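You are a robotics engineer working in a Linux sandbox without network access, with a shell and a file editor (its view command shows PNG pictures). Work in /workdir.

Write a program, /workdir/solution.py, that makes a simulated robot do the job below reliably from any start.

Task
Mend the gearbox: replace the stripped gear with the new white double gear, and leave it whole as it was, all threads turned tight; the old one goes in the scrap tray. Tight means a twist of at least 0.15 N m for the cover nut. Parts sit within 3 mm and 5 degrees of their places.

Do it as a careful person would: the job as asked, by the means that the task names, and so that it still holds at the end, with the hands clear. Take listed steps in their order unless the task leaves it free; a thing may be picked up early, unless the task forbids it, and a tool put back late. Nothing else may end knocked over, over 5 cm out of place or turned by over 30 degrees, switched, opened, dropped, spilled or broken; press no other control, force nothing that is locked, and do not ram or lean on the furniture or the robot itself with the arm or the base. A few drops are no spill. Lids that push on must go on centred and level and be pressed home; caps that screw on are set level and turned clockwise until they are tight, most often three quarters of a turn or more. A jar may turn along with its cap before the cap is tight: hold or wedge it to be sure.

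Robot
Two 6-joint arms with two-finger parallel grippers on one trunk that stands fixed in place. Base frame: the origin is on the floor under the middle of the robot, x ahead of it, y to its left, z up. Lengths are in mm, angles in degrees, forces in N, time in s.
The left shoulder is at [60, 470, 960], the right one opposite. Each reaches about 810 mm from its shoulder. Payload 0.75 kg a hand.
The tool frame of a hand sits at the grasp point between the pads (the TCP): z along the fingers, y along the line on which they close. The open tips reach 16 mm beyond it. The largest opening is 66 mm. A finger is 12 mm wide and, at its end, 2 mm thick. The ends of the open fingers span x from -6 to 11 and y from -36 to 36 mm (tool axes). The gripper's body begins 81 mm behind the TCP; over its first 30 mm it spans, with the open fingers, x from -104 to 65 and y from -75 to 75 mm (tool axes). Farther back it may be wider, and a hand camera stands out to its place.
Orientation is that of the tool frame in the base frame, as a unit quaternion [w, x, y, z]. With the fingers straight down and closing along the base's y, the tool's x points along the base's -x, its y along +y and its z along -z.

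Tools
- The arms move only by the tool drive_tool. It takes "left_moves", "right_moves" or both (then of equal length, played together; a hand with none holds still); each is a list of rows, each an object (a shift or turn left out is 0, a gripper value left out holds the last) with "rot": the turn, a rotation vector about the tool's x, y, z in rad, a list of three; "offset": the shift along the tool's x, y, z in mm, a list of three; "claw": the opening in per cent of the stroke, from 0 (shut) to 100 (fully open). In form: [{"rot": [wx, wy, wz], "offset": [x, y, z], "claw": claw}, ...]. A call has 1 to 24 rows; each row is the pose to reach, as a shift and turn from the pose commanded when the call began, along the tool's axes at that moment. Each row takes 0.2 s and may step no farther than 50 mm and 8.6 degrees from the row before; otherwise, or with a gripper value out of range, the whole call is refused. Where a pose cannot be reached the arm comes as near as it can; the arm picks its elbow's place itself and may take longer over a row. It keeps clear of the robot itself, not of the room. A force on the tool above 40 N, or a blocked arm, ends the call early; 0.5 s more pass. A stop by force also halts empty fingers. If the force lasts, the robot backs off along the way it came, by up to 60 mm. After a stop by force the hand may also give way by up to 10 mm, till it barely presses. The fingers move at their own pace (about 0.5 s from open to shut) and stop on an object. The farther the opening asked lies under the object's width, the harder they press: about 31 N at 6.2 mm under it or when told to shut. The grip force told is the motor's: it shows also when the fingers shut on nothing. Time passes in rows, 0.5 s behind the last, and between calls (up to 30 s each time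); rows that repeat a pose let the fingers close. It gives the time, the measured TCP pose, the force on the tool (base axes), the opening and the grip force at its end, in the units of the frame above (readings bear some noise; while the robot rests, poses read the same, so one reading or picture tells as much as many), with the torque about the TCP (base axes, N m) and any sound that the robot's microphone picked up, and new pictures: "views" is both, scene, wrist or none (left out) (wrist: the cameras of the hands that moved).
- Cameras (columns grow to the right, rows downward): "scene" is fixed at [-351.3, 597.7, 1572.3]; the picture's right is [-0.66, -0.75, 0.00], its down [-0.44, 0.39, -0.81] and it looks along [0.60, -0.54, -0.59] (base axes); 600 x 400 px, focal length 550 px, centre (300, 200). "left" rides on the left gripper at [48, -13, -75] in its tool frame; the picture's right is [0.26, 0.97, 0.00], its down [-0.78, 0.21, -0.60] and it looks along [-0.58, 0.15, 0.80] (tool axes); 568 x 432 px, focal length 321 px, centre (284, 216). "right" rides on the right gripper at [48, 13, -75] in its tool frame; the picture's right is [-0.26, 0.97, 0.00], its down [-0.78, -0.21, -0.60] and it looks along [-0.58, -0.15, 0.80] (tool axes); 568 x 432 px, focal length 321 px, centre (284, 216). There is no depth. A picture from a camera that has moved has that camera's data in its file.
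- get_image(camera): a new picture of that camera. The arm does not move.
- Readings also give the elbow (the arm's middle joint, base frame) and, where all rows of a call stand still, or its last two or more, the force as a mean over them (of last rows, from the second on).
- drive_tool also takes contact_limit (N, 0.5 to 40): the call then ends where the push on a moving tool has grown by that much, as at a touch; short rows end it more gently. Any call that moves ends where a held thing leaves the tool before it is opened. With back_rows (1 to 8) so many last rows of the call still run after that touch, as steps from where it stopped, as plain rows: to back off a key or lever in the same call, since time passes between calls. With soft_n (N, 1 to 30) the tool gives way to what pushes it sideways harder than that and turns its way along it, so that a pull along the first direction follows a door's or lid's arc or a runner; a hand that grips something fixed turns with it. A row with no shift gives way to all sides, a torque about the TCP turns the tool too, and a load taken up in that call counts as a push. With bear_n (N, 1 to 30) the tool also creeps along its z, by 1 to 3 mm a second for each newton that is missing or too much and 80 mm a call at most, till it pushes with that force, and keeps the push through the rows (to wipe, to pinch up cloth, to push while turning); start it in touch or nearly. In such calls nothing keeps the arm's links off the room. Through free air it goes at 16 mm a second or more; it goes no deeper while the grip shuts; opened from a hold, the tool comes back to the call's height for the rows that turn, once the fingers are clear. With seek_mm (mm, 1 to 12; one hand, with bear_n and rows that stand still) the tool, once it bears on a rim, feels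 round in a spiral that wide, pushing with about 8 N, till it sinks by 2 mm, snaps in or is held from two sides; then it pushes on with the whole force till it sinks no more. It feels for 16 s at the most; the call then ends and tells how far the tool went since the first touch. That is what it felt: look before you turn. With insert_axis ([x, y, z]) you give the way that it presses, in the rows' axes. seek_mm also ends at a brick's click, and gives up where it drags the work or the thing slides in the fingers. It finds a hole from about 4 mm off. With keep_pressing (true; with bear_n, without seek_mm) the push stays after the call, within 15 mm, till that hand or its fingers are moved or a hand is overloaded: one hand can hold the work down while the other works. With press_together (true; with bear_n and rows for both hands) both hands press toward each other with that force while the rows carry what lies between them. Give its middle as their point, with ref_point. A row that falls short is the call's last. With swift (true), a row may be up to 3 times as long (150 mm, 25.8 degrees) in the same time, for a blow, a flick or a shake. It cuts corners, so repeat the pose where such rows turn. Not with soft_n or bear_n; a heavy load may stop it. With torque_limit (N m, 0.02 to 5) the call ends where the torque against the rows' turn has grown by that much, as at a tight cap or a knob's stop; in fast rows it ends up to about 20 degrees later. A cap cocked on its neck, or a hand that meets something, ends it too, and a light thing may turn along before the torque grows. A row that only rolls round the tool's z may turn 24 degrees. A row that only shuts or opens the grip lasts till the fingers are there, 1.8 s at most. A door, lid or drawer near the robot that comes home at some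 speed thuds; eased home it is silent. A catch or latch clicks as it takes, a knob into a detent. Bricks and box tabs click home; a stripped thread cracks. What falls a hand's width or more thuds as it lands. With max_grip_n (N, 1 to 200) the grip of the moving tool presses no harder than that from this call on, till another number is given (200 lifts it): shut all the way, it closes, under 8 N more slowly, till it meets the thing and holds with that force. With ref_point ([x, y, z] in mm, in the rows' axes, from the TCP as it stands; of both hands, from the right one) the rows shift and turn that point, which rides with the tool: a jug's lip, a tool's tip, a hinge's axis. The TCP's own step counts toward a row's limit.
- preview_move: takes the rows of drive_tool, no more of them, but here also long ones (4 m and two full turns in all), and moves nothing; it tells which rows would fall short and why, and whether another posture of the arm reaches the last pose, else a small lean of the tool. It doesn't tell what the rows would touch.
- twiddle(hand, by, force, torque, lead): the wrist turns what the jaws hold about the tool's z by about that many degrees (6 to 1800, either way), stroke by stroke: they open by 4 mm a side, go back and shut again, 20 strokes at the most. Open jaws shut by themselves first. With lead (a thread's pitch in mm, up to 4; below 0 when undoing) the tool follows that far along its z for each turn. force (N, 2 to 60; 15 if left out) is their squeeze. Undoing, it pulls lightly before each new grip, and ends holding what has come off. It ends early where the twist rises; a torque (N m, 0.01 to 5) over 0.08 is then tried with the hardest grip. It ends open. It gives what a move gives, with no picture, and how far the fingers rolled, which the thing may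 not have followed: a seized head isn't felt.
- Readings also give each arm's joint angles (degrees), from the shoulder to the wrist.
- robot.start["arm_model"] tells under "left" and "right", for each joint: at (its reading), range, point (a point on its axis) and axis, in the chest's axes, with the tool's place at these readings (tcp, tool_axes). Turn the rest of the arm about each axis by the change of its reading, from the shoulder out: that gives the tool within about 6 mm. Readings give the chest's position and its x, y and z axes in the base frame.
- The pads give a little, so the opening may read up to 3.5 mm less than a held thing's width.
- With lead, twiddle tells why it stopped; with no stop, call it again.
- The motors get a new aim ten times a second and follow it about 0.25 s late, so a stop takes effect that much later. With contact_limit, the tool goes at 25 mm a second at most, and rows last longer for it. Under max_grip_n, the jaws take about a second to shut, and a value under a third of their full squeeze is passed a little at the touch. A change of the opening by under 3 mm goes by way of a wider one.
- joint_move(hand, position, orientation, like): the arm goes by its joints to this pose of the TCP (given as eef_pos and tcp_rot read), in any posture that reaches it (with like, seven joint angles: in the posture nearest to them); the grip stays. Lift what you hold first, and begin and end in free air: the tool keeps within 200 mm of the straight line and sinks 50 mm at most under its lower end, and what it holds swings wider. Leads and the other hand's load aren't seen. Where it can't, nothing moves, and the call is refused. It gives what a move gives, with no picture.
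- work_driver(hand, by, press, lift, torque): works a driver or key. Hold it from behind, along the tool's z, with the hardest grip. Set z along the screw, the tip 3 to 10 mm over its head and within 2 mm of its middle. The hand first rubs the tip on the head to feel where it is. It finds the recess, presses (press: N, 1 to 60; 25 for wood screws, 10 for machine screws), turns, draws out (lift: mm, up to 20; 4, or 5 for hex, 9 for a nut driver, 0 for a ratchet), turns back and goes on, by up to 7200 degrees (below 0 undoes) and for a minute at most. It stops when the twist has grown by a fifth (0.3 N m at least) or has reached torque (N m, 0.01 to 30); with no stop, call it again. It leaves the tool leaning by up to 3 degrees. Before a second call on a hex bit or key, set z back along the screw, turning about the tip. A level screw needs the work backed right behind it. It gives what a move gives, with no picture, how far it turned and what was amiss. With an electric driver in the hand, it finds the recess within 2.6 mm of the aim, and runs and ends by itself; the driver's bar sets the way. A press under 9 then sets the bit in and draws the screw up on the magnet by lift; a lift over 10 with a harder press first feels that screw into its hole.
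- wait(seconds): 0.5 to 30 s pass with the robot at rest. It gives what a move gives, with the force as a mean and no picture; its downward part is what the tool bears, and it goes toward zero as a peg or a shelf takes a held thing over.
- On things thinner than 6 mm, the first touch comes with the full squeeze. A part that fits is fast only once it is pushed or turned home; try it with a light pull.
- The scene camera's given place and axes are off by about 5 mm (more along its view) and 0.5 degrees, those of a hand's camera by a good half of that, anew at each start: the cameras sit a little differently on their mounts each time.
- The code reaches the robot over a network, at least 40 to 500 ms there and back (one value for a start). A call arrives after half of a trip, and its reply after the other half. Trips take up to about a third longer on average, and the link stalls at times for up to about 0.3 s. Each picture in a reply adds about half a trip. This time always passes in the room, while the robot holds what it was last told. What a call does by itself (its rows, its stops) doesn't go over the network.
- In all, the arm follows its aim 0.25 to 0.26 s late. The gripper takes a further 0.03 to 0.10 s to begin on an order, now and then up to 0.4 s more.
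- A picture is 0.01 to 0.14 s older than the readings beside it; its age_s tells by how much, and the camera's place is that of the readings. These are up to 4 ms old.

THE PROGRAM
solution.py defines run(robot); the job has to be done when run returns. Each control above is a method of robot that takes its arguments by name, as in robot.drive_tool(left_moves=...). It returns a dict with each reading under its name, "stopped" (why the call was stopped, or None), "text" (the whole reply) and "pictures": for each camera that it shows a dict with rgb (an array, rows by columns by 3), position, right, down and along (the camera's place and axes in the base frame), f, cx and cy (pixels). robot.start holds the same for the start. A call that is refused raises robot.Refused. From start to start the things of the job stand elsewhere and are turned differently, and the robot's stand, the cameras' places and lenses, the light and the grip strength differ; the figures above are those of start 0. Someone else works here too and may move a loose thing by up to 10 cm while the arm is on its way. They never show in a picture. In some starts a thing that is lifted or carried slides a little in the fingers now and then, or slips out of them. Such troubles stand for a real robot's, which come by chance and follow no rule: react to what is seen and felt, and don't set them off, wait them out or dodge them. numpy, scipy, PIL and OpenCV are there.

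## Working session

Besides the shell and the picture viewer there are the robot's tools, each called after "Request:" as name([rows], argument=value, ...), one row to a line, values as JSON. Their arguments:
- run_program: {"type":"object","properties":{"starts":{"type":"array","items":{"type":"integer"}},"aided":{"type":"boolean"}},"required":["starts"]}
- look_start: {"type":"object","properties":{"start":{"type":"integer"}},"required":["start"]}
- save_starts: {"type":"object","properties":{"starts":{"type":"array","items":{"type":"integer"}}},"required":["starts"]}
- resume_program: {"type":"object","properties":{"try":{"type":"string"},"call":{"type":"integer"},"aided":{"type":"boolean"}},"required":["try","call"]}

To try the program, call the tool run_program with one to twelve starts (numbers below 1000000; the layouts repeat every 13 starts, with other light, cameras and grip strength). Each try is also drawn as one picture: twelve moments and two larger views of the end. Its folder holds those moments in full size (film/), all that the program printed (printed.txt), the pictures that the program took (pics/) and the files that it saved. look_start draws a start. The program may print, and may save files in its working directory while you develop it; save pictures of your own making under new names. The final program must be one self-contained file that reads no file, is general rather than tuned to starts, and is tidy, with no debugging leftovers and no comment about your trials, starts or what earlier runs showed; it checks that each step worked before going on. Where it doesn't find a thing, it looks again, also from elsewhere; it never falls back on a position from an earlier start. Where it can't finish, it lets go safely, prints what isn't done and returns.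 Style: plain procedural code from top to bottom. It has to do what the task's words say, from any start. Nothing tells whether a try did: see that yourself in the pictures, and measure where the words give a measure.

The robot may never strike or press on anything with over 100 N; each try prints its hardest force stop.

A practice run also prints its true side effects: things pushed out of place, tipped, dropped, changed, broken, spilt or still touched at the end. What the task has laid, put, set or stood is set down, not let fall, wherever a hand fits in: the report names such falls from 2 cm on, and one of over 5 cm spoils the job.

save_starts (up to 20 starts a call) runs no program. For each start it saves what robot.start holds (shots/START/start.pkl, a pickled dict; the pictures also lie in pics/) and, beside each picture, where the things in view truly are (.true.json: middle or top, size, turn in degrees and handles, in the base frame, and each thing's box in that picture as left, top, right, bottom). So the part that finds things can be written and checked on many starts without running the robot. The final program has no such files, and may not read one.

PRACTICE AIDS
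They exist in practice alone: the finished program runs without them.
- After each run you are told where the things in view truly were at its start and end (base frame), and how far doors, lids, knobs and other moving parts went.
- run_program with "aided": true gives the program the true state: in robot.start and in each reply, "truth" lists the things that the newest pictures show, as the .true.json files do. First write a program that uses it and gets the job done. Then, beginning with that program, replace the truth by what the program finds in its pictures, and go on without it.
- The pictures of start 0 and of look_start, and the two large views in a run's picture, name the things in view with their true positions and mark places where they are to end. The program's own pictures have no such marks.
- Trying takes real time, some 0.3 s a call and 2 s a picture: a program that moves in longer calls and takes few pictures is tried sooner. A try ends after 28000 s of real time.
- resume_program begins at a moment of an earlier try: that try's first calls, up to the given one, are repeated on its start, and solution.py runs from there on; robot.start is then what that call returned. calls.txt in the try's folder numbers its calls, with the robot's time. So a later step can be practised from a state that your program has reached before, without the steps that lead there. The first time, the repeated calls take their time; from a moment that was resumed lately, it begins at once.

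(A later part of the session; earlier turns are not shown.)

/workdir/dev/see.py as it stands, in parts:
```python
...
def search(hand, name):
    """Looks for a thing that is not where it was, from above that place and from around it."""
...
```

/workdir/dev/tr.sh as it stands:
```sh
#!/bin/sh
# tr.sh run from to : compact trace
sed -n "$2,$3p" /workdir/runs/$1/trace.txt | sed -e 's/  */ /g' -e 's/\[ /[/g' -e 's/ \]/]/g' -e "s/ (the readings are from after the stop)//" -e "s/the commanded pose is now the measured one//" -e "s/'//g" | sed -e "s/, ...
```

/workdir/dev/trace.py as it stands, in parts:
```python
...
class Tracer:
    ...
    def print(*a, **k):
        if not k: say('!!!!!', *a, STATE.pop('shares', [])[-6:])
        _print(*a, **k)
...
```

```bash
cd /workdir && dev/tr.sh 016_start23 150 190 200; echo; dev/tr.sh 016_start31 257 357 220
```

```text
138 t=231 r set_claw<shut_on [467.7 -73. 833.1] off [0.5 -0.3 -3.6] F [-3.0, -3.4, 0.7] 0.0 w 20.8 29.4 roll 164.0 
139 t=235 r unscrew<take_off [465.9 -73.4 833.7] off [-1.3 -0.7 -3.] F [2.9, 4.2, 7.4] -0.02 w 20.8 29.2 roll -164.2 
140 t=238 r new_grip<unscrew [466.3 -72.1 833.2] off [-0.9 0.6 -3.5] F [-0.2, -0.5, -0.1] -0.03 w 32.7 0.0 roll 163.5 
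 #141 new_grip right nut d [0.6 -3.9 0.1] tilt [0.1 -0.1] in tool [-0.5 0.7 19.1] slack 5.2 [ri 0.74] T(464 -70 822 y118 t0) B(425 -4 769 y-59 t0)
142 t=240 r nudge<settle [465.9 -73.5 832.6] off [-0. 1.8 -4.] F [0.0, -0.7, -0.8] -0.04 w 32.7 0.0 roll 164.2 
143 t=241 r nudge<settle [465.4 -74.9 832.7] off [0.3 1.5 -3.8] F [0.5, 0.1, -0.7] -0.01 w 32.7 0.0 roll 164.2 
144 t=242 r lift<lower [464.9 -75.6 854.2] off [-2.5 -1.5 -22.4] F [2.2, 2.5, -2.9] 0.0 w 32.7 0.0 roll 164.1 
145 t=244 r lower<settle [463.6 -78.2 825.] off [0.2 -1. -1.3] F [4.7, 4.4, 7.4] 0.04 w 33.0 0.0 roll 163.8 
146 t=245 r relax<settle [464.1 -77.8 826.] off [0.2 -1.2 -3.7] F [-5.5, -6.4, -1.3] -0.03 w 32.7 0.0 roll 163.8 
147 t=247 r lift<lower [465.2 -77. 854.2] off [-1.2 -2.8 -22.3] F [0.1, 0.0, -3.9] -0.02 w 32.7 0.0 roll 163.8 
148 t=248 r lower<settle [465.1 -77. 833.5] off [1.7 0.2 7.2] F [-0.4, 0.2, 1.7] -0.01 w 32.7 0.1 roll 163.6 
149 t=249 r relax<settle [464.9 -76.9 832.] off [-0.5 -1.7 -7.] F [5.3, 6.0, 0.9] -0.01 w 32.7 0.1 roll 163.6 
150 t=250 r nudge<settle [464. -76. 832.6] off [-1.5 -3.1 -6.5] F [-2.0, -1.8, -0.5] 0.01 w 32.7 0.0 roll 163.6 
151 t=251 r nudge<settle [464.7 -73.9 832.8] off [-1.9 -2.3 -6.5] F [0.2, -1.0, -0.5] 0.04 w 32.7 0.1 roll 163.6 
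 settled True [-1.2 -2.5 1.1] -> [0.4 -0.7 1.5] slant 0.5 swing -0.0
152 t=252 r set_claw<shut_on [465.6 -74.2 832.8] off [-1. -2.6 -6.5] F [2.9, 1.6, 0.7] -0.02 w 20.8 28.8 roll 163.6 
153 t=256 r unscrew<take_off [465.3 -74.2 833.3] off [-1.3 -2.6 -6.] F [0.2, -0.9, -0.6] 0.02 w 20.8 29.3 roll -164.4 
154 t=260 r new_grip<unscrew [466.4 -72.6 833.9] off [-0.2 -1. -5.4] F [0.8, 0.0, -1.1] 0.0 w 32.7 0.0 roll 163.7 
 #155 new_grip right nut d [0.1 -0.2 0.5] tilt [0.1 -0.] in tool [-1.4 0.2 18.8] slack 6.0 [ri 0.76] T(463 -70 823 y86 t0) B(425 -5 769 y-60 t0)
156 t=261 r nudge<settle [465.7 -73.4 833.2] off [0.5 0.4 -5.9] F [1.2, 1.5, -0.7] 0.01 w 32.7 0.1 roll 164.2 
157 t=262 r nudge<settle [464. -76.4 832.] off [-0.5 -1.2 -7.] F [-2.3, -2.4, -1.2] -0.02 w 32.7 0.1 roll 164.2 
158 t=264 r lift<lower [464.4 -76. 855.9] off [-2.1 -2.8 -21.8] F [0.6, -0.4, -3.7] 0.02 w 32.7 0.0 roll 164.3 
159 t=265 r lower<settle [464.8 -75.1 834.7] off [1.5 -0.1 7.2] F [-1.9, -1.3, 2.0] 0.01 w 32.7 0.1 roll 164.0 
160 t=266 r relax<settle [464.2 -75.4 833.7] off [-1. -2.4 -6.6] F [-1.3, -2.4, -1.2] 0.04 w 32.7 0.1 roll 164.1 
 settled True [-1.4 -2.2 0.8] -> [0.8 0.6 1.] slant 0.1 swing 0.1
161 t=268 r set_claw<shut_on [464.6 -75.7 833.8] off [-0.6 -2.7 -6.5] F [-2.4, -2.9, -0.1] 0.0 w 20.8 28.2 roll 164.1 
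162 t=271 r unscrew<take_off [465.8 -74.6 835.7] off [0.6 -1.6 -4.6] F [2.6, 2.5, 0.2] -0.02 w 20.8 28.6 roll -164.6 
163 t=274 r new_grip<unscrew [466.3 -74. 836.8] off [1.1 -1. -3.5] F [2.7, 2.8, 0.5] -0.02 w 32.7 0.0 roll -1.2 [heard: thud]
 #164 new_grip right nut d [1.9 1.7 -0.1] tilt [-0. -0.] in tool [-0.7 -1.6 22.] slack 6.0 [ri 0.14] T(515 -62 727 y23 t0) B(424 -5 769 y-60 t0)
165 t=275 r relax<leave_nut [465.7 -74.6 836.7] off [0.2 -1.9 -5.7] F [-2.9, -3.8, -1.6] 0.03 w 32.7 0.1 roll -0.7 
166 t=276 r leave_nut<new_grip [465.8 -74.4 836.8] off [0.3 -1.7 -5.6] F [3.8, 3.4, -0.4] 0.01 w 32.7 0.0 roll 0.2 
167 t=278 r lift<leave_nut [466. -73.9 871.2] off [-1.6 -3.3 -21.8] F [-0.8, -0.8, -4.1] 0.0 w 32.7 0.0 roll 0.2 
169 t=281 r travel<view_from_above [386.6 -59.7 951.3] off [1.7 -2.3 -11.2] F [5.5, 7.9, 1.1] 0.03 w 65.7 0.0 roll 1.3 
172 t=284 r travel<view_from_above [331.9 -43.1 974.4] off [2.5 0.3 -10.9] F [5.8, 9.5, 1.1] -0.03 w 65.7 0.0 roll 1.5 
 #173 gearbox [426.8 -11.3 766.8] -61.9 [ge 0.23, ge 0.19] T(424 -5 769 y-60 t0) 
!!!!! Once more: the fingers are not round the right nut []
174 t=288 r travel<come_down [459.4 -77. 910.7] off [-0.1 0.6 7.4] F [1.6, 1.1, 3.0] -0.01 w 32.7 0.1 roll -72.7 
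 #175 gearbox [429.2 -7.6 764.6] -62.2 [ge 0.62] T(424 -5 769 y-60 t0) 
176 t=290 r lower<come_down [462.7 -75.3 853.3] off [-1.6 -1. 3.5] F [-7.2, -7.2, 1.0] 0.0 w 32.7 0.0 roll -72.7 
 #177 gearbox [429.2 -7.4 764.3] -62.0 [ge 0.56, ge 0.56] T(424 -5 769 y-60 t0) 
178 t=291 r lower<come_down [467. -71.7 839.1] off [1.2 0.8 7.7] F [1.7, 2.1, 2.8] -0.02 w 32.7 0.1 roll -72.7 

===== refit white gear
232 t=345 l travel<retire [270.1 400.1 999.] off [0.7 0.1 6.3] F [1.7, -1.6, 2.6] -0.02 w 65.8 0.0 roll -19.0 
233 t=348 r travel<come_down [397. -135.5 825.1] off [2. 1.5 7.7] F [1.3, 2.3, 3.0] 0.01 w 32.8 0.1 roll 0.5 
 #234 white gear [398.2 -132.1 720.9] 4.8 [wh 0.91] T(399 -135 737 y-167 t0) 
235 t=350 r lower<come_down [397. -135.4 782.5] off [1.9 -0.7 5.4] F [-0.8, -1.7, 2.3] -0.01 w 32.8 0.1 roll 0.0 
 #236 white gear [458.8 -84.2 720.] -3.4 [wh 0.17, wh 0.76] T(458 -86 737 y-161 t0) 
!!!!! Once more: the white gear is not where it was []
237 t=353 r travel<come_down [453.9 -86. 821.5] off [1.4 1.8 10.3] F [1.7, 2.0, 2.2] 0.03 w 32.8 0.1 roll -0.4 
 #238 white gear [457.5 -82.9 720.9] -3.4 [wh 0.90] T(458 -86 737 y-161 t0) 
239 t=354 r lower<come_down [453.5 -86.2 778.6] off [-1.6 -0.4 4.1] F [-2.2, -2.1, 2.2] 0.02 w 32.8 0.1 roll 0.1 
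 #240 white gear [458.2 -82.3 720.5] -3.4 [wh 0.89] T(458 -86 737 y-161 t0) 
241 t=355 r lower<come_down [457.7 -82. 762.] off [-3.2 -1.2 3.5] F [-6.0, -5.6, 2.5] 0.02 w 32.8 0.0 roll 0.1 
242 t=356 r relax<come_down [459.3 -80.5 762.6] off [-4.7 -2.7 -8.5] F [-1.2, -0.6, -0.1] 0.03 w 32.8 0.0 roll 0.1 
 #243 white gear [457.5 -82.5 720.3] -3.4 [wh 0.89] T(458 -86 737 y-161 t0) 
244 t=357 r set_claw<shut_on [459.1 -79.8 762.9] off [-4.9 -2. -8.2] F [-2.9, -3.1, 0.3] 0.02 w 16.9 32.9 roll 0.1 
245 t=359 r lift<pick_up [460.3 -79.3 793.1] off [-7.4 -5.1 -24.3] F [-0.9, 0.0, -4.9] 0.02 w 16.9 33.0 roll -0.1 
247 t=362 r travel<come_down [414.3 20. 896.1] off [-0.2 -2.9 3.5] F [-2.3, -4.4, 1.5] 0.01 w 16.9 33.5 roll 41.6 
 #248 gearbox [407.5 16. 765.4] -110.4 [wh 0.87, ge 0.82] T(408 11 769 y-109 t0) grip [9.3 -0.1 41.1] rel [1.7 2.6 88.1] tilt [0.3 0.2] H(413 16 871 y170 t0)
249 t=363 r lower<come_down [413.3 23.3 874.1] off [0.4 -2. 5.6] F [1.5, 2.7, 3.0] -0.03 w 16.9 32.9 roll 42.8 
 #250 gearbox [406.9 15.9 765.4] -110.4 [wh 0.90, ge 0.80] T(408 11 769 y-109 t0) grip [9.3 -0.1 41.2] rel [-1.6 1. 66.] tilt [0.1 0.4] H(412 19 849 y169 t0)
251 t=364 r lower<come_down [411.7 22.7 854.6] off [0.1 -1.7 6.3] F [2.2, 2.8, 1.8] 0.02 w 16.9 33.0 roll 43.0 
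252 t=365 r relax<come_down [410.3 23. 853.8] off [-2.6 -3.3 -8.2] F [-0.9, -0.4, -0.9] -0.01 w 16.9 32.9 roll 43.2 
 #253 gearbox [406.9 15.6 765.4] -110.4 [wh 0.88, ge 0.83] T(408 11 769 y-109 t0) grip [9.3 -0.1 41.2] rel [-0.2 -1.9 45.7] tilt [0. -0.1] H(409 18 829 y169 t0)
254 t=366 r nudge<settle [412.1 22.5 854.1] off [-2.6 -2.9 -8.1] F [-3.9, -5.4, -0.8] 0.0 w 16.9 33.2 roll 43.2 
 settled True [1.7 -1. 0.2] -> [-0.1 -0.5 -0.1] slant 0.6 swing 0.1
255 t=367 r put_on<refit [411.9 22.7 853.9] off [-1.3 -0.7 6.] F [0.6, 0.7, 1.8] -0.04 w 16.9 32.7 roll 43.2 
256 t=371 r press_on<put_on [414.1 24.2 848.8] off [0.9 0.8 10.8] F [4.0, 4.1, 7.7] 0.0 w 16.9 33.2 roll 43.2 
 #257 gearbox [406.9 15.9 765.4] -110.4 [wh 0.88, ge 0.82] T(408 11 769 y-109 t0) grip [11.4 -0. 40.2] rel [-1.4 -0. 41.3] tilt [-2.7 -1.9] H(412 19 824 y169 t4)
258 t=375 r press_on<put_on [412.8 22.9 837.2] off [0. 0. 0.] F [1.5, 4.2, 4.1] 0.02 w 16.9 32.9 roll 43.2 stopped in row 3 (right hand): it sank and bears again, or is held from two sides [the right tool went since the 
 #259 gearbox [406.6 15.9 765.7] -110.5 [wh 0.88, ge 0.84] T(408 11 769 y-109 t0) grip [11.5 -0. 40.1] rel [0.6 -0.7 29.5] tilt [-3. -2.6] H(411 18 813 y169 t4)
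260 t=380 r press_on<put_on [413. 23.3 828.] off [0.2 0.4 10.8] F [2.4, 3.0, 5.1] -0.04 w 16.9 32.8 roll 43.5 
 #261 gearbox [406.7 15.8 765.4] -110.4 [wh 0.89, ge 0.85] T(408 12 769 y-109 t0) grip [11.5 -0.1 38.5] rel [0.4 -0.8 22.2] tilt [-1.1 -1.7] H(410 17 805 y165 t2)
262 t=384 r press_on<put_on [414.3 23.4 817.5] off [1.5 0.5 10.8] F [0.8, 0.7, 5.9] -0.02 w 16.6 32.8 roll 43.8 
 #263 gearbox [406.7 16.1 765.7] -110.5 [wh 0.90, ge 0.85] T(408 12 769 y-109 t0) grip [12.3 0.2 37.9] rel [-0. -0.5 11.8] tilt [0.1 0.6] H(410 17 795 y155 t0)
264 t=389 r press_on<put_on [415.8 23.5 817.3] off [3. 0.6 10.8] F [0.3, -0.8, 6.8] -0.07 w 16.4 33.1 roll 44.4 
 #265 gearbox [406.6 16.1 765.6] -110.5 [wh 0.88, ge 0.83] T(408 12 769 y-109 t0) grip [13.8 0.4 37.7] rel [-0.2 -0.4 11.7] tilt [0.1 1.1] H(410 17 795 y144 t1)
266 t=392 r lift<put_on [417. 25.9 879.7] off [-0.3 -3.4 -16.7] F [-1.4, -2.2, -3.6] 0.02 w 16.4 32.5 roll 42.6 
267 t=395 r travel<view_from_above [474.7 -104.2 955.6] off [0.5 0.1 -9.2] F [11.6, 9.7, 2.8] 0.01 w 16.4 33.4 roll -13.8 
 #268 gearbox [412.4 15.9 764.7] -110.6 [ge 0.30, ge 0.36] T(408 12 769 y-109 t0) grip [13.9 0.1 37.8] rel [107.6 96.8 151.8] tilt [-2.9 -4.9] H(470 -115 934 y-175 t5)
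!!!!! Once more: the white gear did not go on []
269 t=398 r travel<come_down [418.9 22.6 920.7] off [-0.5 -1.8 18.8] F [1.6, 1.0, 1.9] 0.04 w 16.4 33.1 roll 21.5 
 #270 gearbox [407.4 16.6 765.6] -110.4 [wh 0.89, ge 0.81] T(408 12 769 y-109 t0) grip [13.9 0.1 38.] rel [1.5 5.4 114.6] tilt [1.6 2.1] H(415 15 897 y165 t3)
271 t=399 r lower<come_down [417.3 26.4 865.1] off [0.9 -2.3 14.2] F [-7.8, -11.5, -1.1] -0.01 w 16.4 32.9 roll 21.7 
 #272 gearbox [406.4 15.9 766.] -110.7 [wh 0.88, ge 0.95] T(408 12 769 y-109 t0) grip [13.9 0.1 38.] rel [-0.5 2.2 58.9] tilt [0.3 -0.9] H(413 17 842 y165 t1)
273 t=400 r lower<come_down [415.5 29.1 847.1] off [1.5 0.7 9.1] F [6.8, 8.6, 6.7] -0.02 w 16.4 33.7 roll 21.5 
274 t=401 r relax<come_down [415.6 29.2 847.2] off [0.6 -0.6 0.5] F [8.1, 12.3, 3.4] 0.01 w 16.4 33.3 roll 21.5 
 #275 gearbox [406.3 15.9 766.2] -110.7 [wh 0.84, ge 0.93] T(408 12 769 y-109 t0) grip [14.6 0.1 37.7] rel [-2.5 -1. 40.9] tilt [-0.9 -1.] H(411 20 824 y165 t1)
276 t=403 r lift<lower [415.1 28.9 875.9] off [-1.6 -3.2 -15.1] F [-0.9, -1.9, -3.8] 0.0 w 16.4 32.9 roll 21.5 
277 t=404 r lower<settle [415.7 29.1 847.1] off [1.8 0.8 8.8] F [8.2, 10.2, 6.3] 0.02 w 16.4 32.9 roll 21.6 
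278 t=405 r relax<settle [415.6 28.8 847.2] off [0.8 -0.8 0.5] F [7.0, 10.3, 2.3] -0.02 w 16.4 32.8 roll 21.6 
279 t=407 r lift<lower [415.6 29. 873.1] off [-0.9 -3. -17.8] F [0.0, 0.6, -2.8] 0.02 w 16.4 33.0 roll 21.5 
280 t=408 r lower<settle [416.1 30.4 855.7] off [2.2 2.1 17.4] F [1.0, 1.3, 1.7] -0.02 w 16.4 33.1 roll 21.8 
281 t=409 r relax<settle [414.4 28.1 849.3] off [-1. -2.3 -2.8] F [5.4, 8.1, -0.3] 0.0 w 16.4 33.0 roll 21.8 
282 t=411 r lift<lower [414. 27.8 868.9] off [-2.4 -4. -18.7] F [-1.5, -0.8, -3.3] 0.02 w 16.4 33.2 roll 21.7 
283 t=412 r lower<settle [414.7 26.6 853.5] off [2.1 2.7 18.5] F [2.1, 2.2, 3.0] -0.02 w 16.4 32.8 roll 21.7 
284 t=413 r relax<settle [414.7 26.1 851.6] off [0.5 0. 2.8] F [-3.1, -3.5, -0.9] -0.03 w 16.4 32.8 roll 21.7 
 settled True [-0.8 -3.2 5.2] -> [0.1 -0.1 0.8] slant 0.1 swing -0.4
285 t=414 r put_on<refit [414.8 26.3 849.7] off [2.4 2.7 16.6] F [1.0, 1.4, 1.3] 0.01 w 16.4 32.4 roll 22.1 
286 t=418 r press_on<put_on [415.9 27.3 835.8] off [3.5 3.7 23.1] F [-1.1, 0.2, 6.9] 0.0 w 16.4 33.2 roll 22.3 
 #287 gearbox [406.3 16. 766.4] -110.7 [wh 0.88, ge 0.91] T(408 12 769 y-109 t0) grip [17. 0.1 37.2] rel [0.4 -0.6 29.2] tilt [-2.3 -3.3] H(411 18 813 y165 t4)
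288 t=423 r press_on<put_on [416. 27.1 817.6] off [3.6 3.5 23.1] F [3.4, 5.1, 9.5] -0.05 w 15.9 33.1 roll 23.1 
 #289 gearbox [406.5 16.1 766.1] -110.5 [wh 0.85, ge 0.86] T(408 12 769 y-109 t0) grip [16.2 0.4 37.5] rel [-0.1 -0.5 11.2] tilt [0. 1.] H(410 17 795 y160 t1)
!!!!! Once more: the white gear slipped out of the hand []
----- recover white gear [413.7 25.1 720.]
291 t=429 r lift<recover [418.9 25.8 825.1] off [-3.8 -6.4 -23.9] F [-1.4, -0.5, -3.1] -0.03 w 0.0 25.9 roll 22.7 
292 t=431 r travel<view_from_above [395.6 7.1 843.8] off [-0.5 2.8 11.] F [1.6, 2.0, 1.9] -0.03 w 66.0 0.1 roll 0.8 
 #293 gearbox [405.1 13.1 764.9] -110.6 [ge 0.77] T(406 9 769 y-109 t0) 
 fitted [white gear] {left nut: 6.0, right nut: 6.0} [wh 0.90, wh 0.90, wh 0.42, wh 0.29, wh 0.29, wh 0.22, wh 0.23, wh 0.25, wh 0.23, wh 0.22, wh 0.25]
 truth frame 406 9 769 y-109 t0; inion 420 51 772 y-64 t0; gear 408 15 783 y147 t0; gear 399 -232 732 y-128 t0; cover 368 377 724 y-78 t0; r nut 347 176 727 y12 t0; r nut 333 -174 727 y-4 t0; gear 468 197 741 y-91 t0; tr
 truth frame 406 9 769 y-109 t0; inion 420 51 772 y-64 t0; gear 408 15 783 y147 t0; gear 399 -232 732 y-128 t0; cover 368 377 724 y-78 t0; r nut 347 176 727 y12 t0; r nut 333 -174 727 y-4 t0; gear 468 197 741 y-91 t0; tr
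===== refit blue gear
294 t=435 r travel<come_down [404.4 -226.1 805.4] off [2.2 4.5 11.2] F [1.4, 1.6, 2.3] 0.03 w 33.0 0.1 roll -1.0 
 #295 blue gear [399. -229.5 719.5] 30.0 [wh 0.25, bl 0.85] T(399 -232 732 y-128 t0) 
296 t=437 r lower<come_down [401.4 -227.6 771.3] off [2.1 4.7 11.] F [2.2, 1.3, 3.1] 0.03 w 33.0 0.0 roll 0.1 
 #297 blue gear [399.1 -229.1 719.6] 30.1 [bl 0.85] T(399 -232 732 y-128 t0) 
298 t=438 r lower<come_down [399.7 -228.8 746.5] off [0.2 3.3 7.9] F [-1.9, -2.3, 2.1] -0.02 w 33.0 0.1 roll 0.1 
299 t=439 r relax<come_down [400.1 -228.3 746.4] off [-3.4 0.9 -1.7] F [3.1, 2.1, -1.5] 0.03 w 33.0 0.1 roll 0.0 
 #300 blue gear [399.3 -228.7 719.3] 30.1 [bl 0.87] T(399 -232 732 y-128 t0) 
301 t=440 r lift<lower [403. -226.7 775.3] off [-5. -0.7 -9.] F [2.1, 0.7, -4.1] 0.04 w 33.0 0.0 roll 0.3 
302 t=442 r lower<settle [399.4 -227.8 748.8] off [-2.1 2.4 7.4] F [-5.1, -3.4, 3.8] 0.04 w 33.0 0.1 roll -0.6 
303 t=442 r relax<settle [401.4 -226.4 748.3] off [-4. 1.1 -2.5] F [2.0, 0.7, -1.8] 0.03 w 33.0 0.1 roll -0.6 
 settled True [1.6 1.3 2.8] -> [0.3 -0.6 0.9] slant 0.1 swing -0.2
304 t=443 r set_claw<shut_on [401.6 -226.3 748.5] off [-3.8 1.2 -2.3] F [0.6, 1.0, 0.4] 0.04 w 16.9 33.0 roll -0.6 
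305 t=445 r lift<pick_up [404.9 -224.7 782.4] off [-4.9 -0.4 -9.7] F [2.6, 2.7, -4.8] -0.03 w 16.9 33.3 roll -0.4 
307 t=448 r travel<come_down [400.9 -16.3 888.] off [1.4 3.3 12.7] F [1.6, 2.3, 2.4] 0.0 w 16.9 33.6 roll 59.5 
 #308 gearbox [406.3 11.8 764.1] -110.6 [bl 0.85, ge 0.82] T(406 9 769 y-109 t0) grip [3.3 -0.4 29.7] rel [-3. 1.9 82.6] tilt [0.5 0.3] H(399 -19 871 y-170 t1)
309 t=450 r lower<come_down [397.9 -18.1 856.5] off [0.9 3.6 10.9] F [-0.4, 0.6, 1.2] -0.06 w 16.9 33.2 roll 59.4 
 #310 gearbox [405.5 11.8 763.3] -110.7 [bl 0.88, ge 0.80] T(406 9 769 y-109 t0) grip [3.3 -0.4 29.7] rel [-0.4 0.3 51.9] tilt [0.1 0.] H(396 -21 839 y-170 t1)
311 t=451 r lower<come_down [397.7 -18.5 841.2] off [1.1 3.4 12.6] F [1.5, 2.2, 2.6] 0.03 w 16.9 33.0 roll 59.4 
312 t=452 r relax<come_down [397.4 -18.5 839.9] off [-0.9 1.2 -1.4] F [2.9, 5.0, 0.0] -0.03 w 16.9 33.3 roll 59.3 
 #313 gearbox [406. 11.9 764.6] -110.8 [bl 0.88, ge 0.75] T(406 9 769 y-109 t0) grip [3.3 -0.4 29.6] rel [0.4 -0.5 34.1] tilt [-0. 0.1] H(395 -22 823 y-170 t1)
314 t=453 r put_on<refit [397.2 -18.3 839.3] off [0.7 3.9 11.9] F [1.3, 2.2, 1.6] 0.01 w 16.9 33.2 roll 59.3 
315 t=457 r press_on<put_on [397.7 -18.1 815.6] off [1.2 4.1 16.5] F [-1.6, -1.9, 6.3] -0.01 w 16.9 32.7 roll 59.2 
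 #316 gearbox [405.6 12. 764.2] -110.7 [bl 0.83, ge 0.80] T(406 9 769 y-109 t0) grip [3.2 -0.1 29.3] rel [-0.6 0. 10.5] tilt [0.3 1.4] H(395 -21 799 y-169 t2)
317 t=461 r press_on<put_on [397.8 -18. 803.8] off [1.3 4.2 16.5] F [-2.2, -4.0, 3.3] -0.03 w 16.6 33.2 roll 59.6 
 #318 gearbox [405.5 11.6 763.9] -110.7 [bl 0.79, ge 0.80] T(406 9 769 y-109 t0) grip [3.7 -0.2 27.2] rel [-0.7 -0.4 1.2] tilt [1.3 1.] H(395 -21 789 y-163 t1)
319 t=462 r relax<let_go [397.9 -17.9 803.9] off [-1.5 0.4 -0.1] F [2.0, 2.7, -0.8] -0.09 w 16.6 33.3 roll 59.4 
320 t=463 r set_claw<let_go [397.6 -17.6 804.] off [-1.8 0.7 0.] F [2.5, 2.0, -0.3] 0.02 w 32.8 0.1 roll 59.4 
321 t=465 r lift<let_go [397.7 -17.7 837.3] off [-4.1 -2.7 -17.4] F [-1.4, 0.3, -3.5] -0.02 w 32.8 0.1 roll 59.4 
 #322 gearbox [406. 11.8 764.9] -110.8 [ge 0.81] T(406 9 769 y-109 t0) 
 truth frame 406 9 769 y-109 t0; inion 420 51 772 y-36 t0; gear 408 15 783 y132 t0; gear 395 -21 789 y-165 t0; cover 368 377 724 y-78 t0; r nut 347 176 727 y12 t0; r nut 333 -174 727 y-4 t0; gear 468 197 741 y-91 t0; tra
```

```bash
cd /workdir && cat > /tmp/st.py <<'E'
import re,glob,sys
for d in sorted(glob.glob('runs/01[56]_*')):
    try: L=open(d+'/trace.txt').read().split('\n')
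    except: continue
    cur=None; out=[]
    for i,l in enumerate(L):
        if l.startswith('====='): cur=l[6:]
        if 'press_on<put_on' in l and 'rel' in L[i+1]:
            m=re.search(r'rel \[(.*?)\]',L[i+1]); z=float(m.group(1).split()[-1]); g=re.search(r'grip \[(.*?)\]',L[i+1]).group(1).split()
            if not out or out[-1][0]!=cur: out.append((cur,[]))
            out[-1][1].append('%s%.1f'%('s' if 'stopped' in l else '',z)+('(%s)'%g[0] if 'gear' in cur else ''))
    print(d[5:],' | '.join('%s: %s'%(c[6:],' '.join(z)) for c,z in out))
E
python /tmp/st.py
```

```text
015_start13 white gear: 12.0(15.2) 0.2(16.2) | blue gear: 9.8(5.6) -0.1(5.8) | cover: -0.2 | right nut: 6.3 | left nut: 5.4
015_start14 
015_start15 white gear: 19.3(15.9) 0.8(15.9) | blue gear: 10.1(6.3) 0.5(6.7) | cover: 16.4 s0.4 | right nut: 4.9 | left nut: 6.2Traceback (most recent call last):
  File "/tmp/st.py", line 9, in <module>
    m=re.search(r'rel \[(.*?)\]',L[i+1]); z=float(m.group(1).split()[-1]); g=re.search(r'grip \[(.*?)\]',L[i+1]).group(1).split()
                                                  ^^^^^^^
AttributeError: 'NoneType' object has no attribute 'group'
```

```bash
cd /workdir && dev/tr.sh 016_start24 256 287 200; echo; dev/tr.sh 016_start22 271 353 210
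```

```text
===== scrap stripped gear
234 t=326 r travel<retire [270.2 -401.3 1000.] off [-0.7 -0.7 3.5] F [0.8, 0.2, 2.5] 0.04 w 32.8 0.1 roll 18.6 
235 t=330 l travel<come_down [362.4 -95.7 865.2] off [-2.2 -2.9 10.] F [1.1, -2.5, 2.4] -0.02 w 33.1 0.0 roll 0.3 
 #236 gearbox [369.4 -121.6 764.8] -111.5 [ge 0.78] T(367 -124 769 y-112 t0) 
237 t=332 l lower<come_down [365.4 -102.2 823.2] off [-2.9 0.7 4.7] F [-3.8, 7.3, 1.6] 0.02 w 33.1 0.1 roll 0.8 
 #238 gearbox [369.6 -121.5 765.1] -111.4 [ge 0.74] T(367 -124 769 y-112 t0) 
239 t=333 l lower<come_down [371. -115.3 808.1] off [-2.7 -0.4 3.7] F [-6.4, 11.4, 0.6] -0.03 w 33.1 0.1 roll 0.8 
240 t=334 l relax<come_down [370.7 -116.1 808.8] off [-4.6 1.8 -10.6] F [-3.8, 7.2, 0.1] 0.01 w 33.1 0.1 roll 0.8 
 #241 gearbox [369.3 -121.6 765.4] -111.5 [ge 0.74] T(367 -124 769 y-112 t0) 
242 t=335 l set_claw<shut_on [371.5 -116.6 809.3] off [-3.8 1.3 -10.1] F [3.2, -4.5, 0.4] -0.02 w 16.8 33.5 roll 0.8 
243 t=337 l lift<take_off [372.2 -118.5 863.8] off [-4.9 2.7 -28.5] F [-1.1, 0.6, -3.8] -0.05 w 16.4 32.5 roll 0.7 
 #244 take_off gearbox d [4.4 2.1 -3.7] tilt [0.1 -0.3] in tool [41.3 -4.9 94.5] slack 0.0 [st 0.72, ge 0.82] T(367 -124 769 y-112 t0) 
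 #244 gearbox [369.1 -123. 764.6] -111.9 [ge 0.79] T(367 -124 769 y-112 t0) grip [19.6 0.2 38.5] rel [0.5 0.9 55.3] tilt [-0. -0.5] H(372 -122 839 y-114 t0)
245 t=341 l travel<view_from_above [607.2 206. 894.] off [-1.6 -4.4 6.9] F [2.2, -0.5, 2.0] -0.03 w 16.4 33.1 roll 13.2 
 #246 tray [593.5 76. 724.] 37.1 [st 0.74, tr 0.96] T(591 72 734 y-144 t0) grip [19.6 0.2 38.8] H(604 207 868 y-89 t11)
247 t=343 l travel<scrap [593.1 77. 808.1] off [-1.9 -3.2 7.5] F [2.7, -1.3, 1.1] -0.02 w 16.4 33.4 roll 0.4 
249 t=345 l touch_down<scrap [589.2 79.4 781.3] off [0. 0. 0.] F [-6.1, 4.8, -0.4] 0.04 w 16.4 33.6 roll 0.4 stopped in row 6 (left hand): the force on the tool changed by as much as was asked; the co
250 t=346 l touch_down<scrap [590.7 78.1 781.2] off [0. 0. 0.] F [6.3, -5.7, -0.4] 0.02 w 16.4 33.8 roll 0.8 stopped in row 4 (left hand): the force on the tool changed by as much as was asked; the co
251 t=348 l lift<scrap [592.1 77.1 815.1] off [-3.8 2.8 -21.7] F [-1.3, 0.9, -3.0] 0.01 w 16.4 32.9 roll 0.8 
!!!!! Once more: the stripped gear does not stand in the tray [st 0.78]
252 t=351 l travel<view_from_above [599.7 216.5 886.7] off [0.4 -0.7 3.4] F [6.5, -3.5, 1.6] -0.04 w 16.4 33.4 roll 14.2 
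 #253 tray [593.8 75.9 724.] 37.1 [st 0.75, tr 0.77] T(591 72 734 y-144 t0) grip [19.7 -0. 38.7] H(596 218 860 y-89 t11)
254 t=354 l travel<scrap [595.9 74.1 816.7] off [2.4 -2.4 12.6] F [-1.9, 0.8, 1.2] 0.0 w 16.4 33.3 roll 0.5 
256 t=357 l touch_down<scrap [595. 74.2 767.1] off [0. 0. 0.] F [4.6, -5.0, 1.3] -0.03 w 16.4 33.0 roll 0.8 stopped in row 13 (left hand): the force on the tool changed by as much as was asked; the co
257 t=357 l relax<let_go [593.5 75.1 767.1] off [-2.1 1.3 -2.4] F [-3.0, 2.4, 2.1] 0.01 w 16.4 33.6 roll 0.9 
258 t=359 l set_claw<let_go [593.8 75.1 767.3] off [-1.8 1.3 -2.2] F [3.2, -2.0, 0.6] 0.02 w 32.4 0.0 roll 0.9 
259 t=361 l lift<let_go [593.7 75.7 800.1] off [-5.9 4.9 -22.9] F [-0.8, 1.8, -3.8] -0.02 w 32.4 0.1 roll 0.3 
260 t=363 l travel<view_from_above [528.3 125.7 880.5] off [0.3 0.6 2.3] F [5.9, -4.9, 1.4] 0.04 w 65.5 0.1 roll -0.0 
 #261 tray [594.6 71.8 724.] 36.7 [st 0.75, tr 0.70] T(591 72 734 y-144 t0) 
 #262 stripped gear [593.2 75.2 723.7] -38.6 [st 0.85] T(593 72 741 y-88 t0) 
 truth frame 367 -124 769 y-112 t0; inion 384 -83 772 y-109 t0; gear 574 -123 737 y71 t0; gear 405 -261 732 y-125 t0; cover 283 -324 724 y-119 t0; r nut 451 -211 727 y-31 t0; r nut 361 -312 727 y-16 t
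===== refit white gear

===== refit white gear
245 t=358 l travel<retire [269. 397.9 1003.1] off [-0.2 -0.1 5.9] F [1.8, -1.2, 2.9] -0.05 w 65.8 0.1 roll -21.6 
246 t=362 r travel<come_down [491.3 -69.7 823.9] off [1. 1.3 10.] F [1.7, 1.9, 1.6] 0.01 w 33.1 0.0 roll -0.7 
 #247 white gear [492.5 -53.2 720.5] 2.7 [wh 0.28, wh 0.95] T(502 -66 737 y22 t0) 
248 t=365 r travel<come_down [474.3 -72. 813.9] off [1.5 0.6 10.5] F [1.4, 1.5, 2.3] 0.05 w 33.1 0.0 roll -1.3 
 #249 white gear [492.4 -52.8 721.1] 2.8 [wh 0.95] T(502 -66 737 y22 t0) 
250 t=366 r lower<come_down [480.6 -63.8 778.7] off [-2. -2.3 5.] F [-4.9, -5.6, 3.1] 0.0 w 33.1 0.0 roll -1.1 
 #251 white gear [492.8 -52.7 720.7] 2.7 [wh 0.96] T(502 -66 737 y22 t0) 
252 t=367 r lower<come_down [491.1 -52.8 763.2] off [-2.3 -1. 4.1] F [-5.0, -4.9, 2.8] 0.01 w 33.1 0.1 roll -2.0 
253 t=368 r relax<come_down [493.2 -50.8 766.1] off [-3.4 -2. -6.5] F [-3.8, -2.9, 0.3] 0.02 w 33.1 0.1 roll -2.0 
 #254 white gear [493.1 -53.1 721.2] 2.7 [wh 0.92] T(502 -66 737 y22 t0) 
255 t=369 r nudge<settle [493.4 -51.8 765.9] off [-2.4 0.2 -5.3] F [0.6, -0.4, -1.5] 0.0 w 33.1 0.1 roll -1.7 
256 t=370 r nudge<settle [493.2 -54.8 764.7] off [-1.4 -0.6 -5.2] F [0.6, 0.7, -0.9] 0.0 w 33.1 0.0 roll -0.3 
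 settled True [-1.5 -3.7 -1.5] -> [-1.5 0.3 -0.1] slant 0.8 swing 0.0
257 t=371 r set_claw<shut_on [492.8 -55.1 764.7] off [-1.8 -0.9 -5.2] F [-3.0, -2.3, -0.6] 0.03 w 16.8 32.5 roll -0.2 
258 t=373 r lift<pick_up [493.9 -53.7 799.] off [-5.2 -3.6 -21.7] F [2.3, 1.7, -4.2] 0.03 w 16.8 32.8 roll -0.8 
260 t=376 r travel<come_down [353.7 137.8 896.6] off [0.9 -2.1 3.6] F [-6.3, -13.1, -0.6] 0.03 w 16.8 32.5 roll 9.7 
 #261 gearbox [353. 132.4 766.] -74.6 [wh 0.89, ge 0.56] T(363 120 769 y-77 t0) grip [18.1 -0.1 39.4] rel [1. 2.7 86.6] tilt [0.1 -0.4] H(365 125 870 y34 t0)
262 t=378 r lower<come_down [352.9 139.7 877.] off [2.8 -0.2 6.7] F [1.9, 4.1, 2.0] 0.01 w 16.8 33.2 roll 10.5 
 #263 gearbox [352.2 130.8 765.5] -74.4 [wh 0.88, ge 0.75] T(363 120 769 y-77 t0) grip [18.1 -0.2 39.5] rel [-2.7 4. 67.4] tilt [0.7 0.] H(364 127 848 y34 t1)
264 t=379 r lower<come_down [349.8 136.7 850.9] off [2.4 0.4 2.1] F [-0.1, -1.3, 0.8] 0.01 w 16.8 32.6 roll 10.9 
265 t=380 r relax<come_down [349.6 136.2 850.9] off [1.1 -2.2 -13.1] F [0.9, 0.4, -1.7] 0.01 w 16.8 32.9 roll 10.9 
 #266 gearbox [352.8 133.3 765.5] -74.6 [wh 0.88, ge 0.85] T(363 120 769 y-77 t0) grip [17.7 -0.2 39.5] rel [1.6 -1.5 41.6] tilt [0.5 0.7] H(361 124 824 y34 t1)
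267 t=382 r lift<lower [348.8 136.5 878.7] off [-0.7 -4. -30.1] F [0.9, 0.2, -4.5] 0.01 w 16.8 33.1 roll 10.4 
268 t=384 r lower<settle [349. 136.9 856.8] off [0.5 -1.5 3.6] F [-6.5, -12.9, -0.3] 0.0 w 16.8 32.8 roll 10.4 
269 t=384 r relax<settle [349.5 138.6 859.6] off [-0. -1.8 -8.7] F [2.3, 4.8, 0.3] -0.02 w 16.8 32.8 roll 10.4 
270 t=386 r sink<settle [349.6 139. 858.8] off [1.1 0.7 6.3] F [-2.0, -4.6, 1.1] -0.01 w 16.8 32.9 roll 10.4 
271 t=386 r sink<settle [349.2 137.8 853.4] off [0.9 -0.1 3.7] F [-6.8, -13.2, -0.6] 0.02 w 16.8 33.3 roll 10.4 
272 t=387 r relax<sink [349.2 137.9 853.6] off [-0.1 -2.1 -11.3] F [-1.4, -3.5, -1.4] 0.01 w 16.8 33.3 roll 10.4 
273 t=388 r nudge<settle [350.7 138.2 854.1] off [-0.1 -2.4 -11.5] F [2.5, 4.6, -0.3] -0.02 w 16.8 33.6 roll 10.5 
 settled True [1.3 2.6 4.3] -> [0.2 0.6 1.1] slant 0.3 swing 0.1
274 t=389 r put_on<refit [350.8 138.9 854.3] off [1. 0.3 3.9] F [-5.3, -10.7, -0.7] -0.01 w 16.8 32.5 roll 10.5 
275 t=393 r press_on<put_on [352.7 140.9 841.2] off [2.9 2.3 9.3] F [-2.9, -5.5, 6.0] 0.02 w 16.8 32.9 roll 10.5 
 #276 gearbox [352.8 133.5 765.3] -74.7 [wh 0.88, ge 0.83] T(363 120 769 y-77 t0) grip [21.4 -0.2 37.4] rel [1.1 -0.5 32.3] tilt [-5.6 -4.8] H(363 127 815 y38 t7)
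277 t=398 r press_on<put_on [352.2 140.8 839.] off [2.4 2.2 9.3] F [4.2, 8.3, 6.9] -0.05 w 16.8 32.5 roll 10.8 
 #278 gearbox [352.9 133.2 765.5] -74.7 [wh 0.87, ge 0.86] T(363 120 769 y-77 t0) grip [20.7 -0.4 36.9] rel [0.9 -0.8 30.7] tilt [-3.9 -4.2] H(362 126 814 y37 t5)
279 t=403 r press_on<put_on [350.9 139.6 825.7] off [1.1 1. 9.3] F [3.9, 7.8, 0.5] -0.04 w 16.8 33.2 roll 11.1 
 #280 gearbox [352.9 133.5 765.6] -74.6 [wh 0.90, ge 0.80] T(363 120 769 y-77 t0) grip [18.4 -0.4 37.3] rel [0.9 -0.9 17.9] tilt [-0.2 -1.2] H(361 125 801 y39 t1)
281 t=408 r press_on<put_on [352.5 141.2 806.8] off [2.7 2.6 9.3] F [5.4, 11.7, 6.3] -0.07 w 16.8 33.0 roll 11.2 
 #282 gearbox [352.9 133.4 765.6] -74.6 [wh 0.79, ge 0.78] T(363 120 769 y-77 t0) grip [19.5 -0.3 35.5] rel [0.4 -0.3 0.1] tilt [-0. -0.3] H(362 126 783 y37 t0)
283 t=409 r relax<let_go [352.2 140.8 806.9] off [0.3 -2. -11.5] F [6.4, 13.6, 0.3] -0.04 w 16.8 33.5 roll 11.1 
284 t=410 r set_claw<let_go [351.7 140.7 807.4] off [-0.2 -2.1 -11.] F [3.5, 8.6, -2.3] 0.03 w 32.8 0.2 roll 11.1 
285 t=412 r lift<let_go [351.9 141.9 847.] off [-1.6 -4.3 -25.6] F [-0.4, 0.0, -4.0] 0.02 w 32.8 0.1 roll 10.7 
 #286 gearbox [352.7 133.3 765.7] -74.7 [ge 0.83] T(363 120 769 y-77 t0) 
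 truth frame 363 120 769 y-77 t0; inion 352 163 772 y-49 t0; gear 361 125 783 y37 t0; gear 419 240 732 y-57 t0; cover 411 491 724 y66 t0; r nut 426 299 727 y33 t0; r nut 384 349 727 y-2 t0; gear 521 166 741 y-6
===== refit blue gear
287 t=417 r travel<retire [268.8 -396.9 1003.8] off [-0.7 1.1 7.5] F [2.7, 1.9, 2.7] 0.0 w 32.8 0.1 roll 15.5 
288 t=420 l travel<come_down [411. 248.9 811.2] off [2.8 -2.3 11.9] F [2.0, -0.7, 2.3] 0.0 w 32.8 0.1 roll -3.1 
 #289 blue gear [405.4 252.7 720.6] -36.8 [bl 0.87] T(419 240 732 y-57 t0) 
290 t=422 l lower<come_down [408.5 250.2 771.] off [3.3 -3.2 10.3] F [1.5, -1.2, 2.2] 0.07 w 32.8 0.0 roll -3.1 
 #291 blue gear [405.3 252.5 720.2] -37.0 [bl 0.85] T(419 240 732 y-57 t0) 
292 t=423 l lower<come_down [408. 250.5 750.8] off [3.4 -3.5 10.9] F [1.7, -2.0, 2.5] 0.03 w 32.8 0.1 roll -3.2 
293 t=424 l relax<come_down [407.3 251.8 750.2] off [-1.3 0.3 1.] F [-0.8, 0.2, -0.2] 0.02 w 32.8 0.0 roll -3.3 
 #294 blue gear [405.3 252.1 719.8] -37.1 [bl 0.89] T(419 240 732 y-57 t0) 
295 t=425 l set_claw<shut_on [407. 251.4 750.2] off [-1.6 -0.1 1.] F [0.8, -1.2, -0.6] -0.02 w 17.1 32.6 roll -3.1 
296 t=427 l lift<pick_up [408.3 250.8 780.3] off [-4.6 2. -9.6] F [1.9, -2.2, -4.6] -0.02 w 17.1 33.1 roll -2.8 
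298 t=430 l travel<come_down [362.7 106.8 885.2] off [3.2 0.6 11.7] F [2.4, -1.2, 1.8] 0.01 w 17.1 33.0 roll -60.0 
 #299 gearbox [353.3 133.9 764.7] -76.6 [bl 0.88, ge 0.86] T(363 120 769 y-77 t0) grip [1.1 -0.1 30.5] rel [-3.9 1.2 78.4] tilt [-0.2 0.3] H(371 92 866 y-16 t1)
300 t=432 l lower<come_down [362.6 102.6 859.6] off [3.5 0.3 11.6] F [1.6, -2.4, 2.2] -0.01 w 17.1 33.3 roll -60.9 
 #301 gearbox [353. 133.8 764.7] -76.7 [bl 0.88, ge 0.84] T(363 120 769 y-77 t0) grip [1.1 -0.1 30.5] rel [0.2 0.5 52.8] tilt [0. 0.2] H(371 88 841 y-16 t1)
302 t=433 l lower<come_down [361.9 102.6 841.7] off [3.3 0.2 11.7] F [2.2, -2.5, 2.3] 0.0 w 17.1 33.1 roll -60.9 
303 t=434 l relax<come_down [361.1 102.3 840.5] off [0.8 2. -0.2] F [1.2, -0.2, -1.2] 0.02 w 17.1 33.3 roll -60.9 
 #304 gearbox [353.1 133.5 764.6] -76.8 [bl 0.87, ge 0.82] T(363 120 769 y-77 t0) grip [1. -0.1 30.4] rel [0.1 -0.7 33.9] tilt [0.6 -0.3] H(370 88 822 y-16 t1)
305 t=435 l nudge<settle [361. 102.4 840.6] off [-0.3 1.9 -0.1] F [-2.4, 3.0, -0.5] 0.0 w 17.1 33.2 roll -60.9 
306 t=436 l nudge<settle [362. 102.1 840.6] off [-0.4 1.5 -0.1] F [1.4, -1.3, -0.8] 0.1 w 17.1 32.9 roll -60.7 
 settled True [1. 0.2 1.] -> [0.1 0.4 0.9] slant 0.9 swing -0.0
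307 t=437 l put_on<refit [363.2 102.4 840.] off [2.7 -0.5 11.1] F [1.4, -0.3, 1.6] 0.03 w 17.1 32.4 roll -61.0 
308 t=440 l press_on<put_on [364.1 101.2 836.7] off [3.6 -1.7 14.5] F [2.8, -2.8, 9.2] 0.01 w 17.1 32.9 roll -61.1 
 #309 gearbox [353.1 133.8 764.8] -76.8 [bl 0.88, ge 0.85] T(363 120 769 y-77 t0) grip [1.1 0.1 30.3] rel [2.2 2.2 30.] tilt [1.2 -0.1] H(373 87 819 y-16 t0)
310 t=447 l press_on<put_on [363. 102.3 826.] off [0. 0. 0.] F [0.8, -0.9, 3.0] 0.0 w 17.1 32.8 roll -61.1 stopped in row 3 (left hand): it sank and bears again, or is held from two sides [the left tool went si
 #311 gearbox [353.1 133.7 764.7] -76.8 [bl 0.86, ge 0.86] T(363 120 769 y-77 t0) grip [2.3 0.3 30.2] rel [-0.1 0.1 19.5] tilt [-2.8 1.8] H(371 88 808 y-18 t5)
312 t=452 l press_on<put_on [362.7 102.4 821.2] off [-0.3 0.1 14.5] F [-7.4, 8.2, 6.5] -0.01 w 17.1 32.6 roll -61.1 
 #313 gearbox [352.9 133.4 764.9] -76.8 [bl 0.87, ge 0.87] T(363 120 769 y-77 t0) grip [2.3 0.3 30.] rel [-0.2 0.3 14.7] tilt [-1.9 1.1] H(371 88 803 y-19 t3)
314 t=457 l press_on<put_on [362.7 102.2 816.7] off [-0.3 -0.1 14.5] F [-7.2, 8.3, 9.1] -0.05 w 17.1 32.7 roll -61.1 
 #315 gearbox [353.1 133.5 764.9] -76.9 [bl 0.85, ge 0.87] T(363 119 769 y-77 t0) grip [2. 0.4 29.7] rel [-0.1 0.3 10.5] tilt [-0.3 1.4] H(371 88 799 y-19 t2)
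316 t=462 l press_on<put_on [362.9 102.5 805.4] off [-0.1 0.2 14.5] F [-5.7, 7.8, 5.9] -0.04 w 17.1 32.9 roll -60.9 
 #317 gearbox [352.9 133.7 765.1] -76.9 [bl 0.77, ge 0.85] T(363 119 769 y-77 t0) grip [2.4 0.1 28.5] rel [0.2 0.3 0.2] tilt [0.2 0.6] H(371 88 789 y-18 t0)
318 t=463 l relax<let_go [362.9 102.3 805.2] off [-3. 3.4 0.7] F [-2.3, 5.0, -0.1] -0.05 w 17.1 32.9 roll -61.1 
319 t=464 l set_claw<let_go [363. 102.6 805.2] off [-2.9 3.7 0.7] F [0.3, -1.3, -0.6] 0.0 w 33.1 0.0 roll -61.2 
320 t=466 l lift<let_go [364.7 100.3 841.] off [-3.6 4.4 -11.4] F [-0.5, 0.5, -3.5] -0.01 w 33.1 0.1 roll -61.1 
 #321 gearbox [353.1 133.6 764.4] -76.7 [ge 0.85] T(363 119 769 y-77 t0) 
 truth frame 363 119 769 y-77 t0; inion 353 162 772 y-70 t0; gear 361 125 783 y43 t0; gear 371 88 789 y-18 t0; cover 411 491 724 y66 t0; r nut 426 299 727 y33 t0; r nut 384 349 727 y-2 t0; gear 521 166 741 y-66
===== refit cover
```

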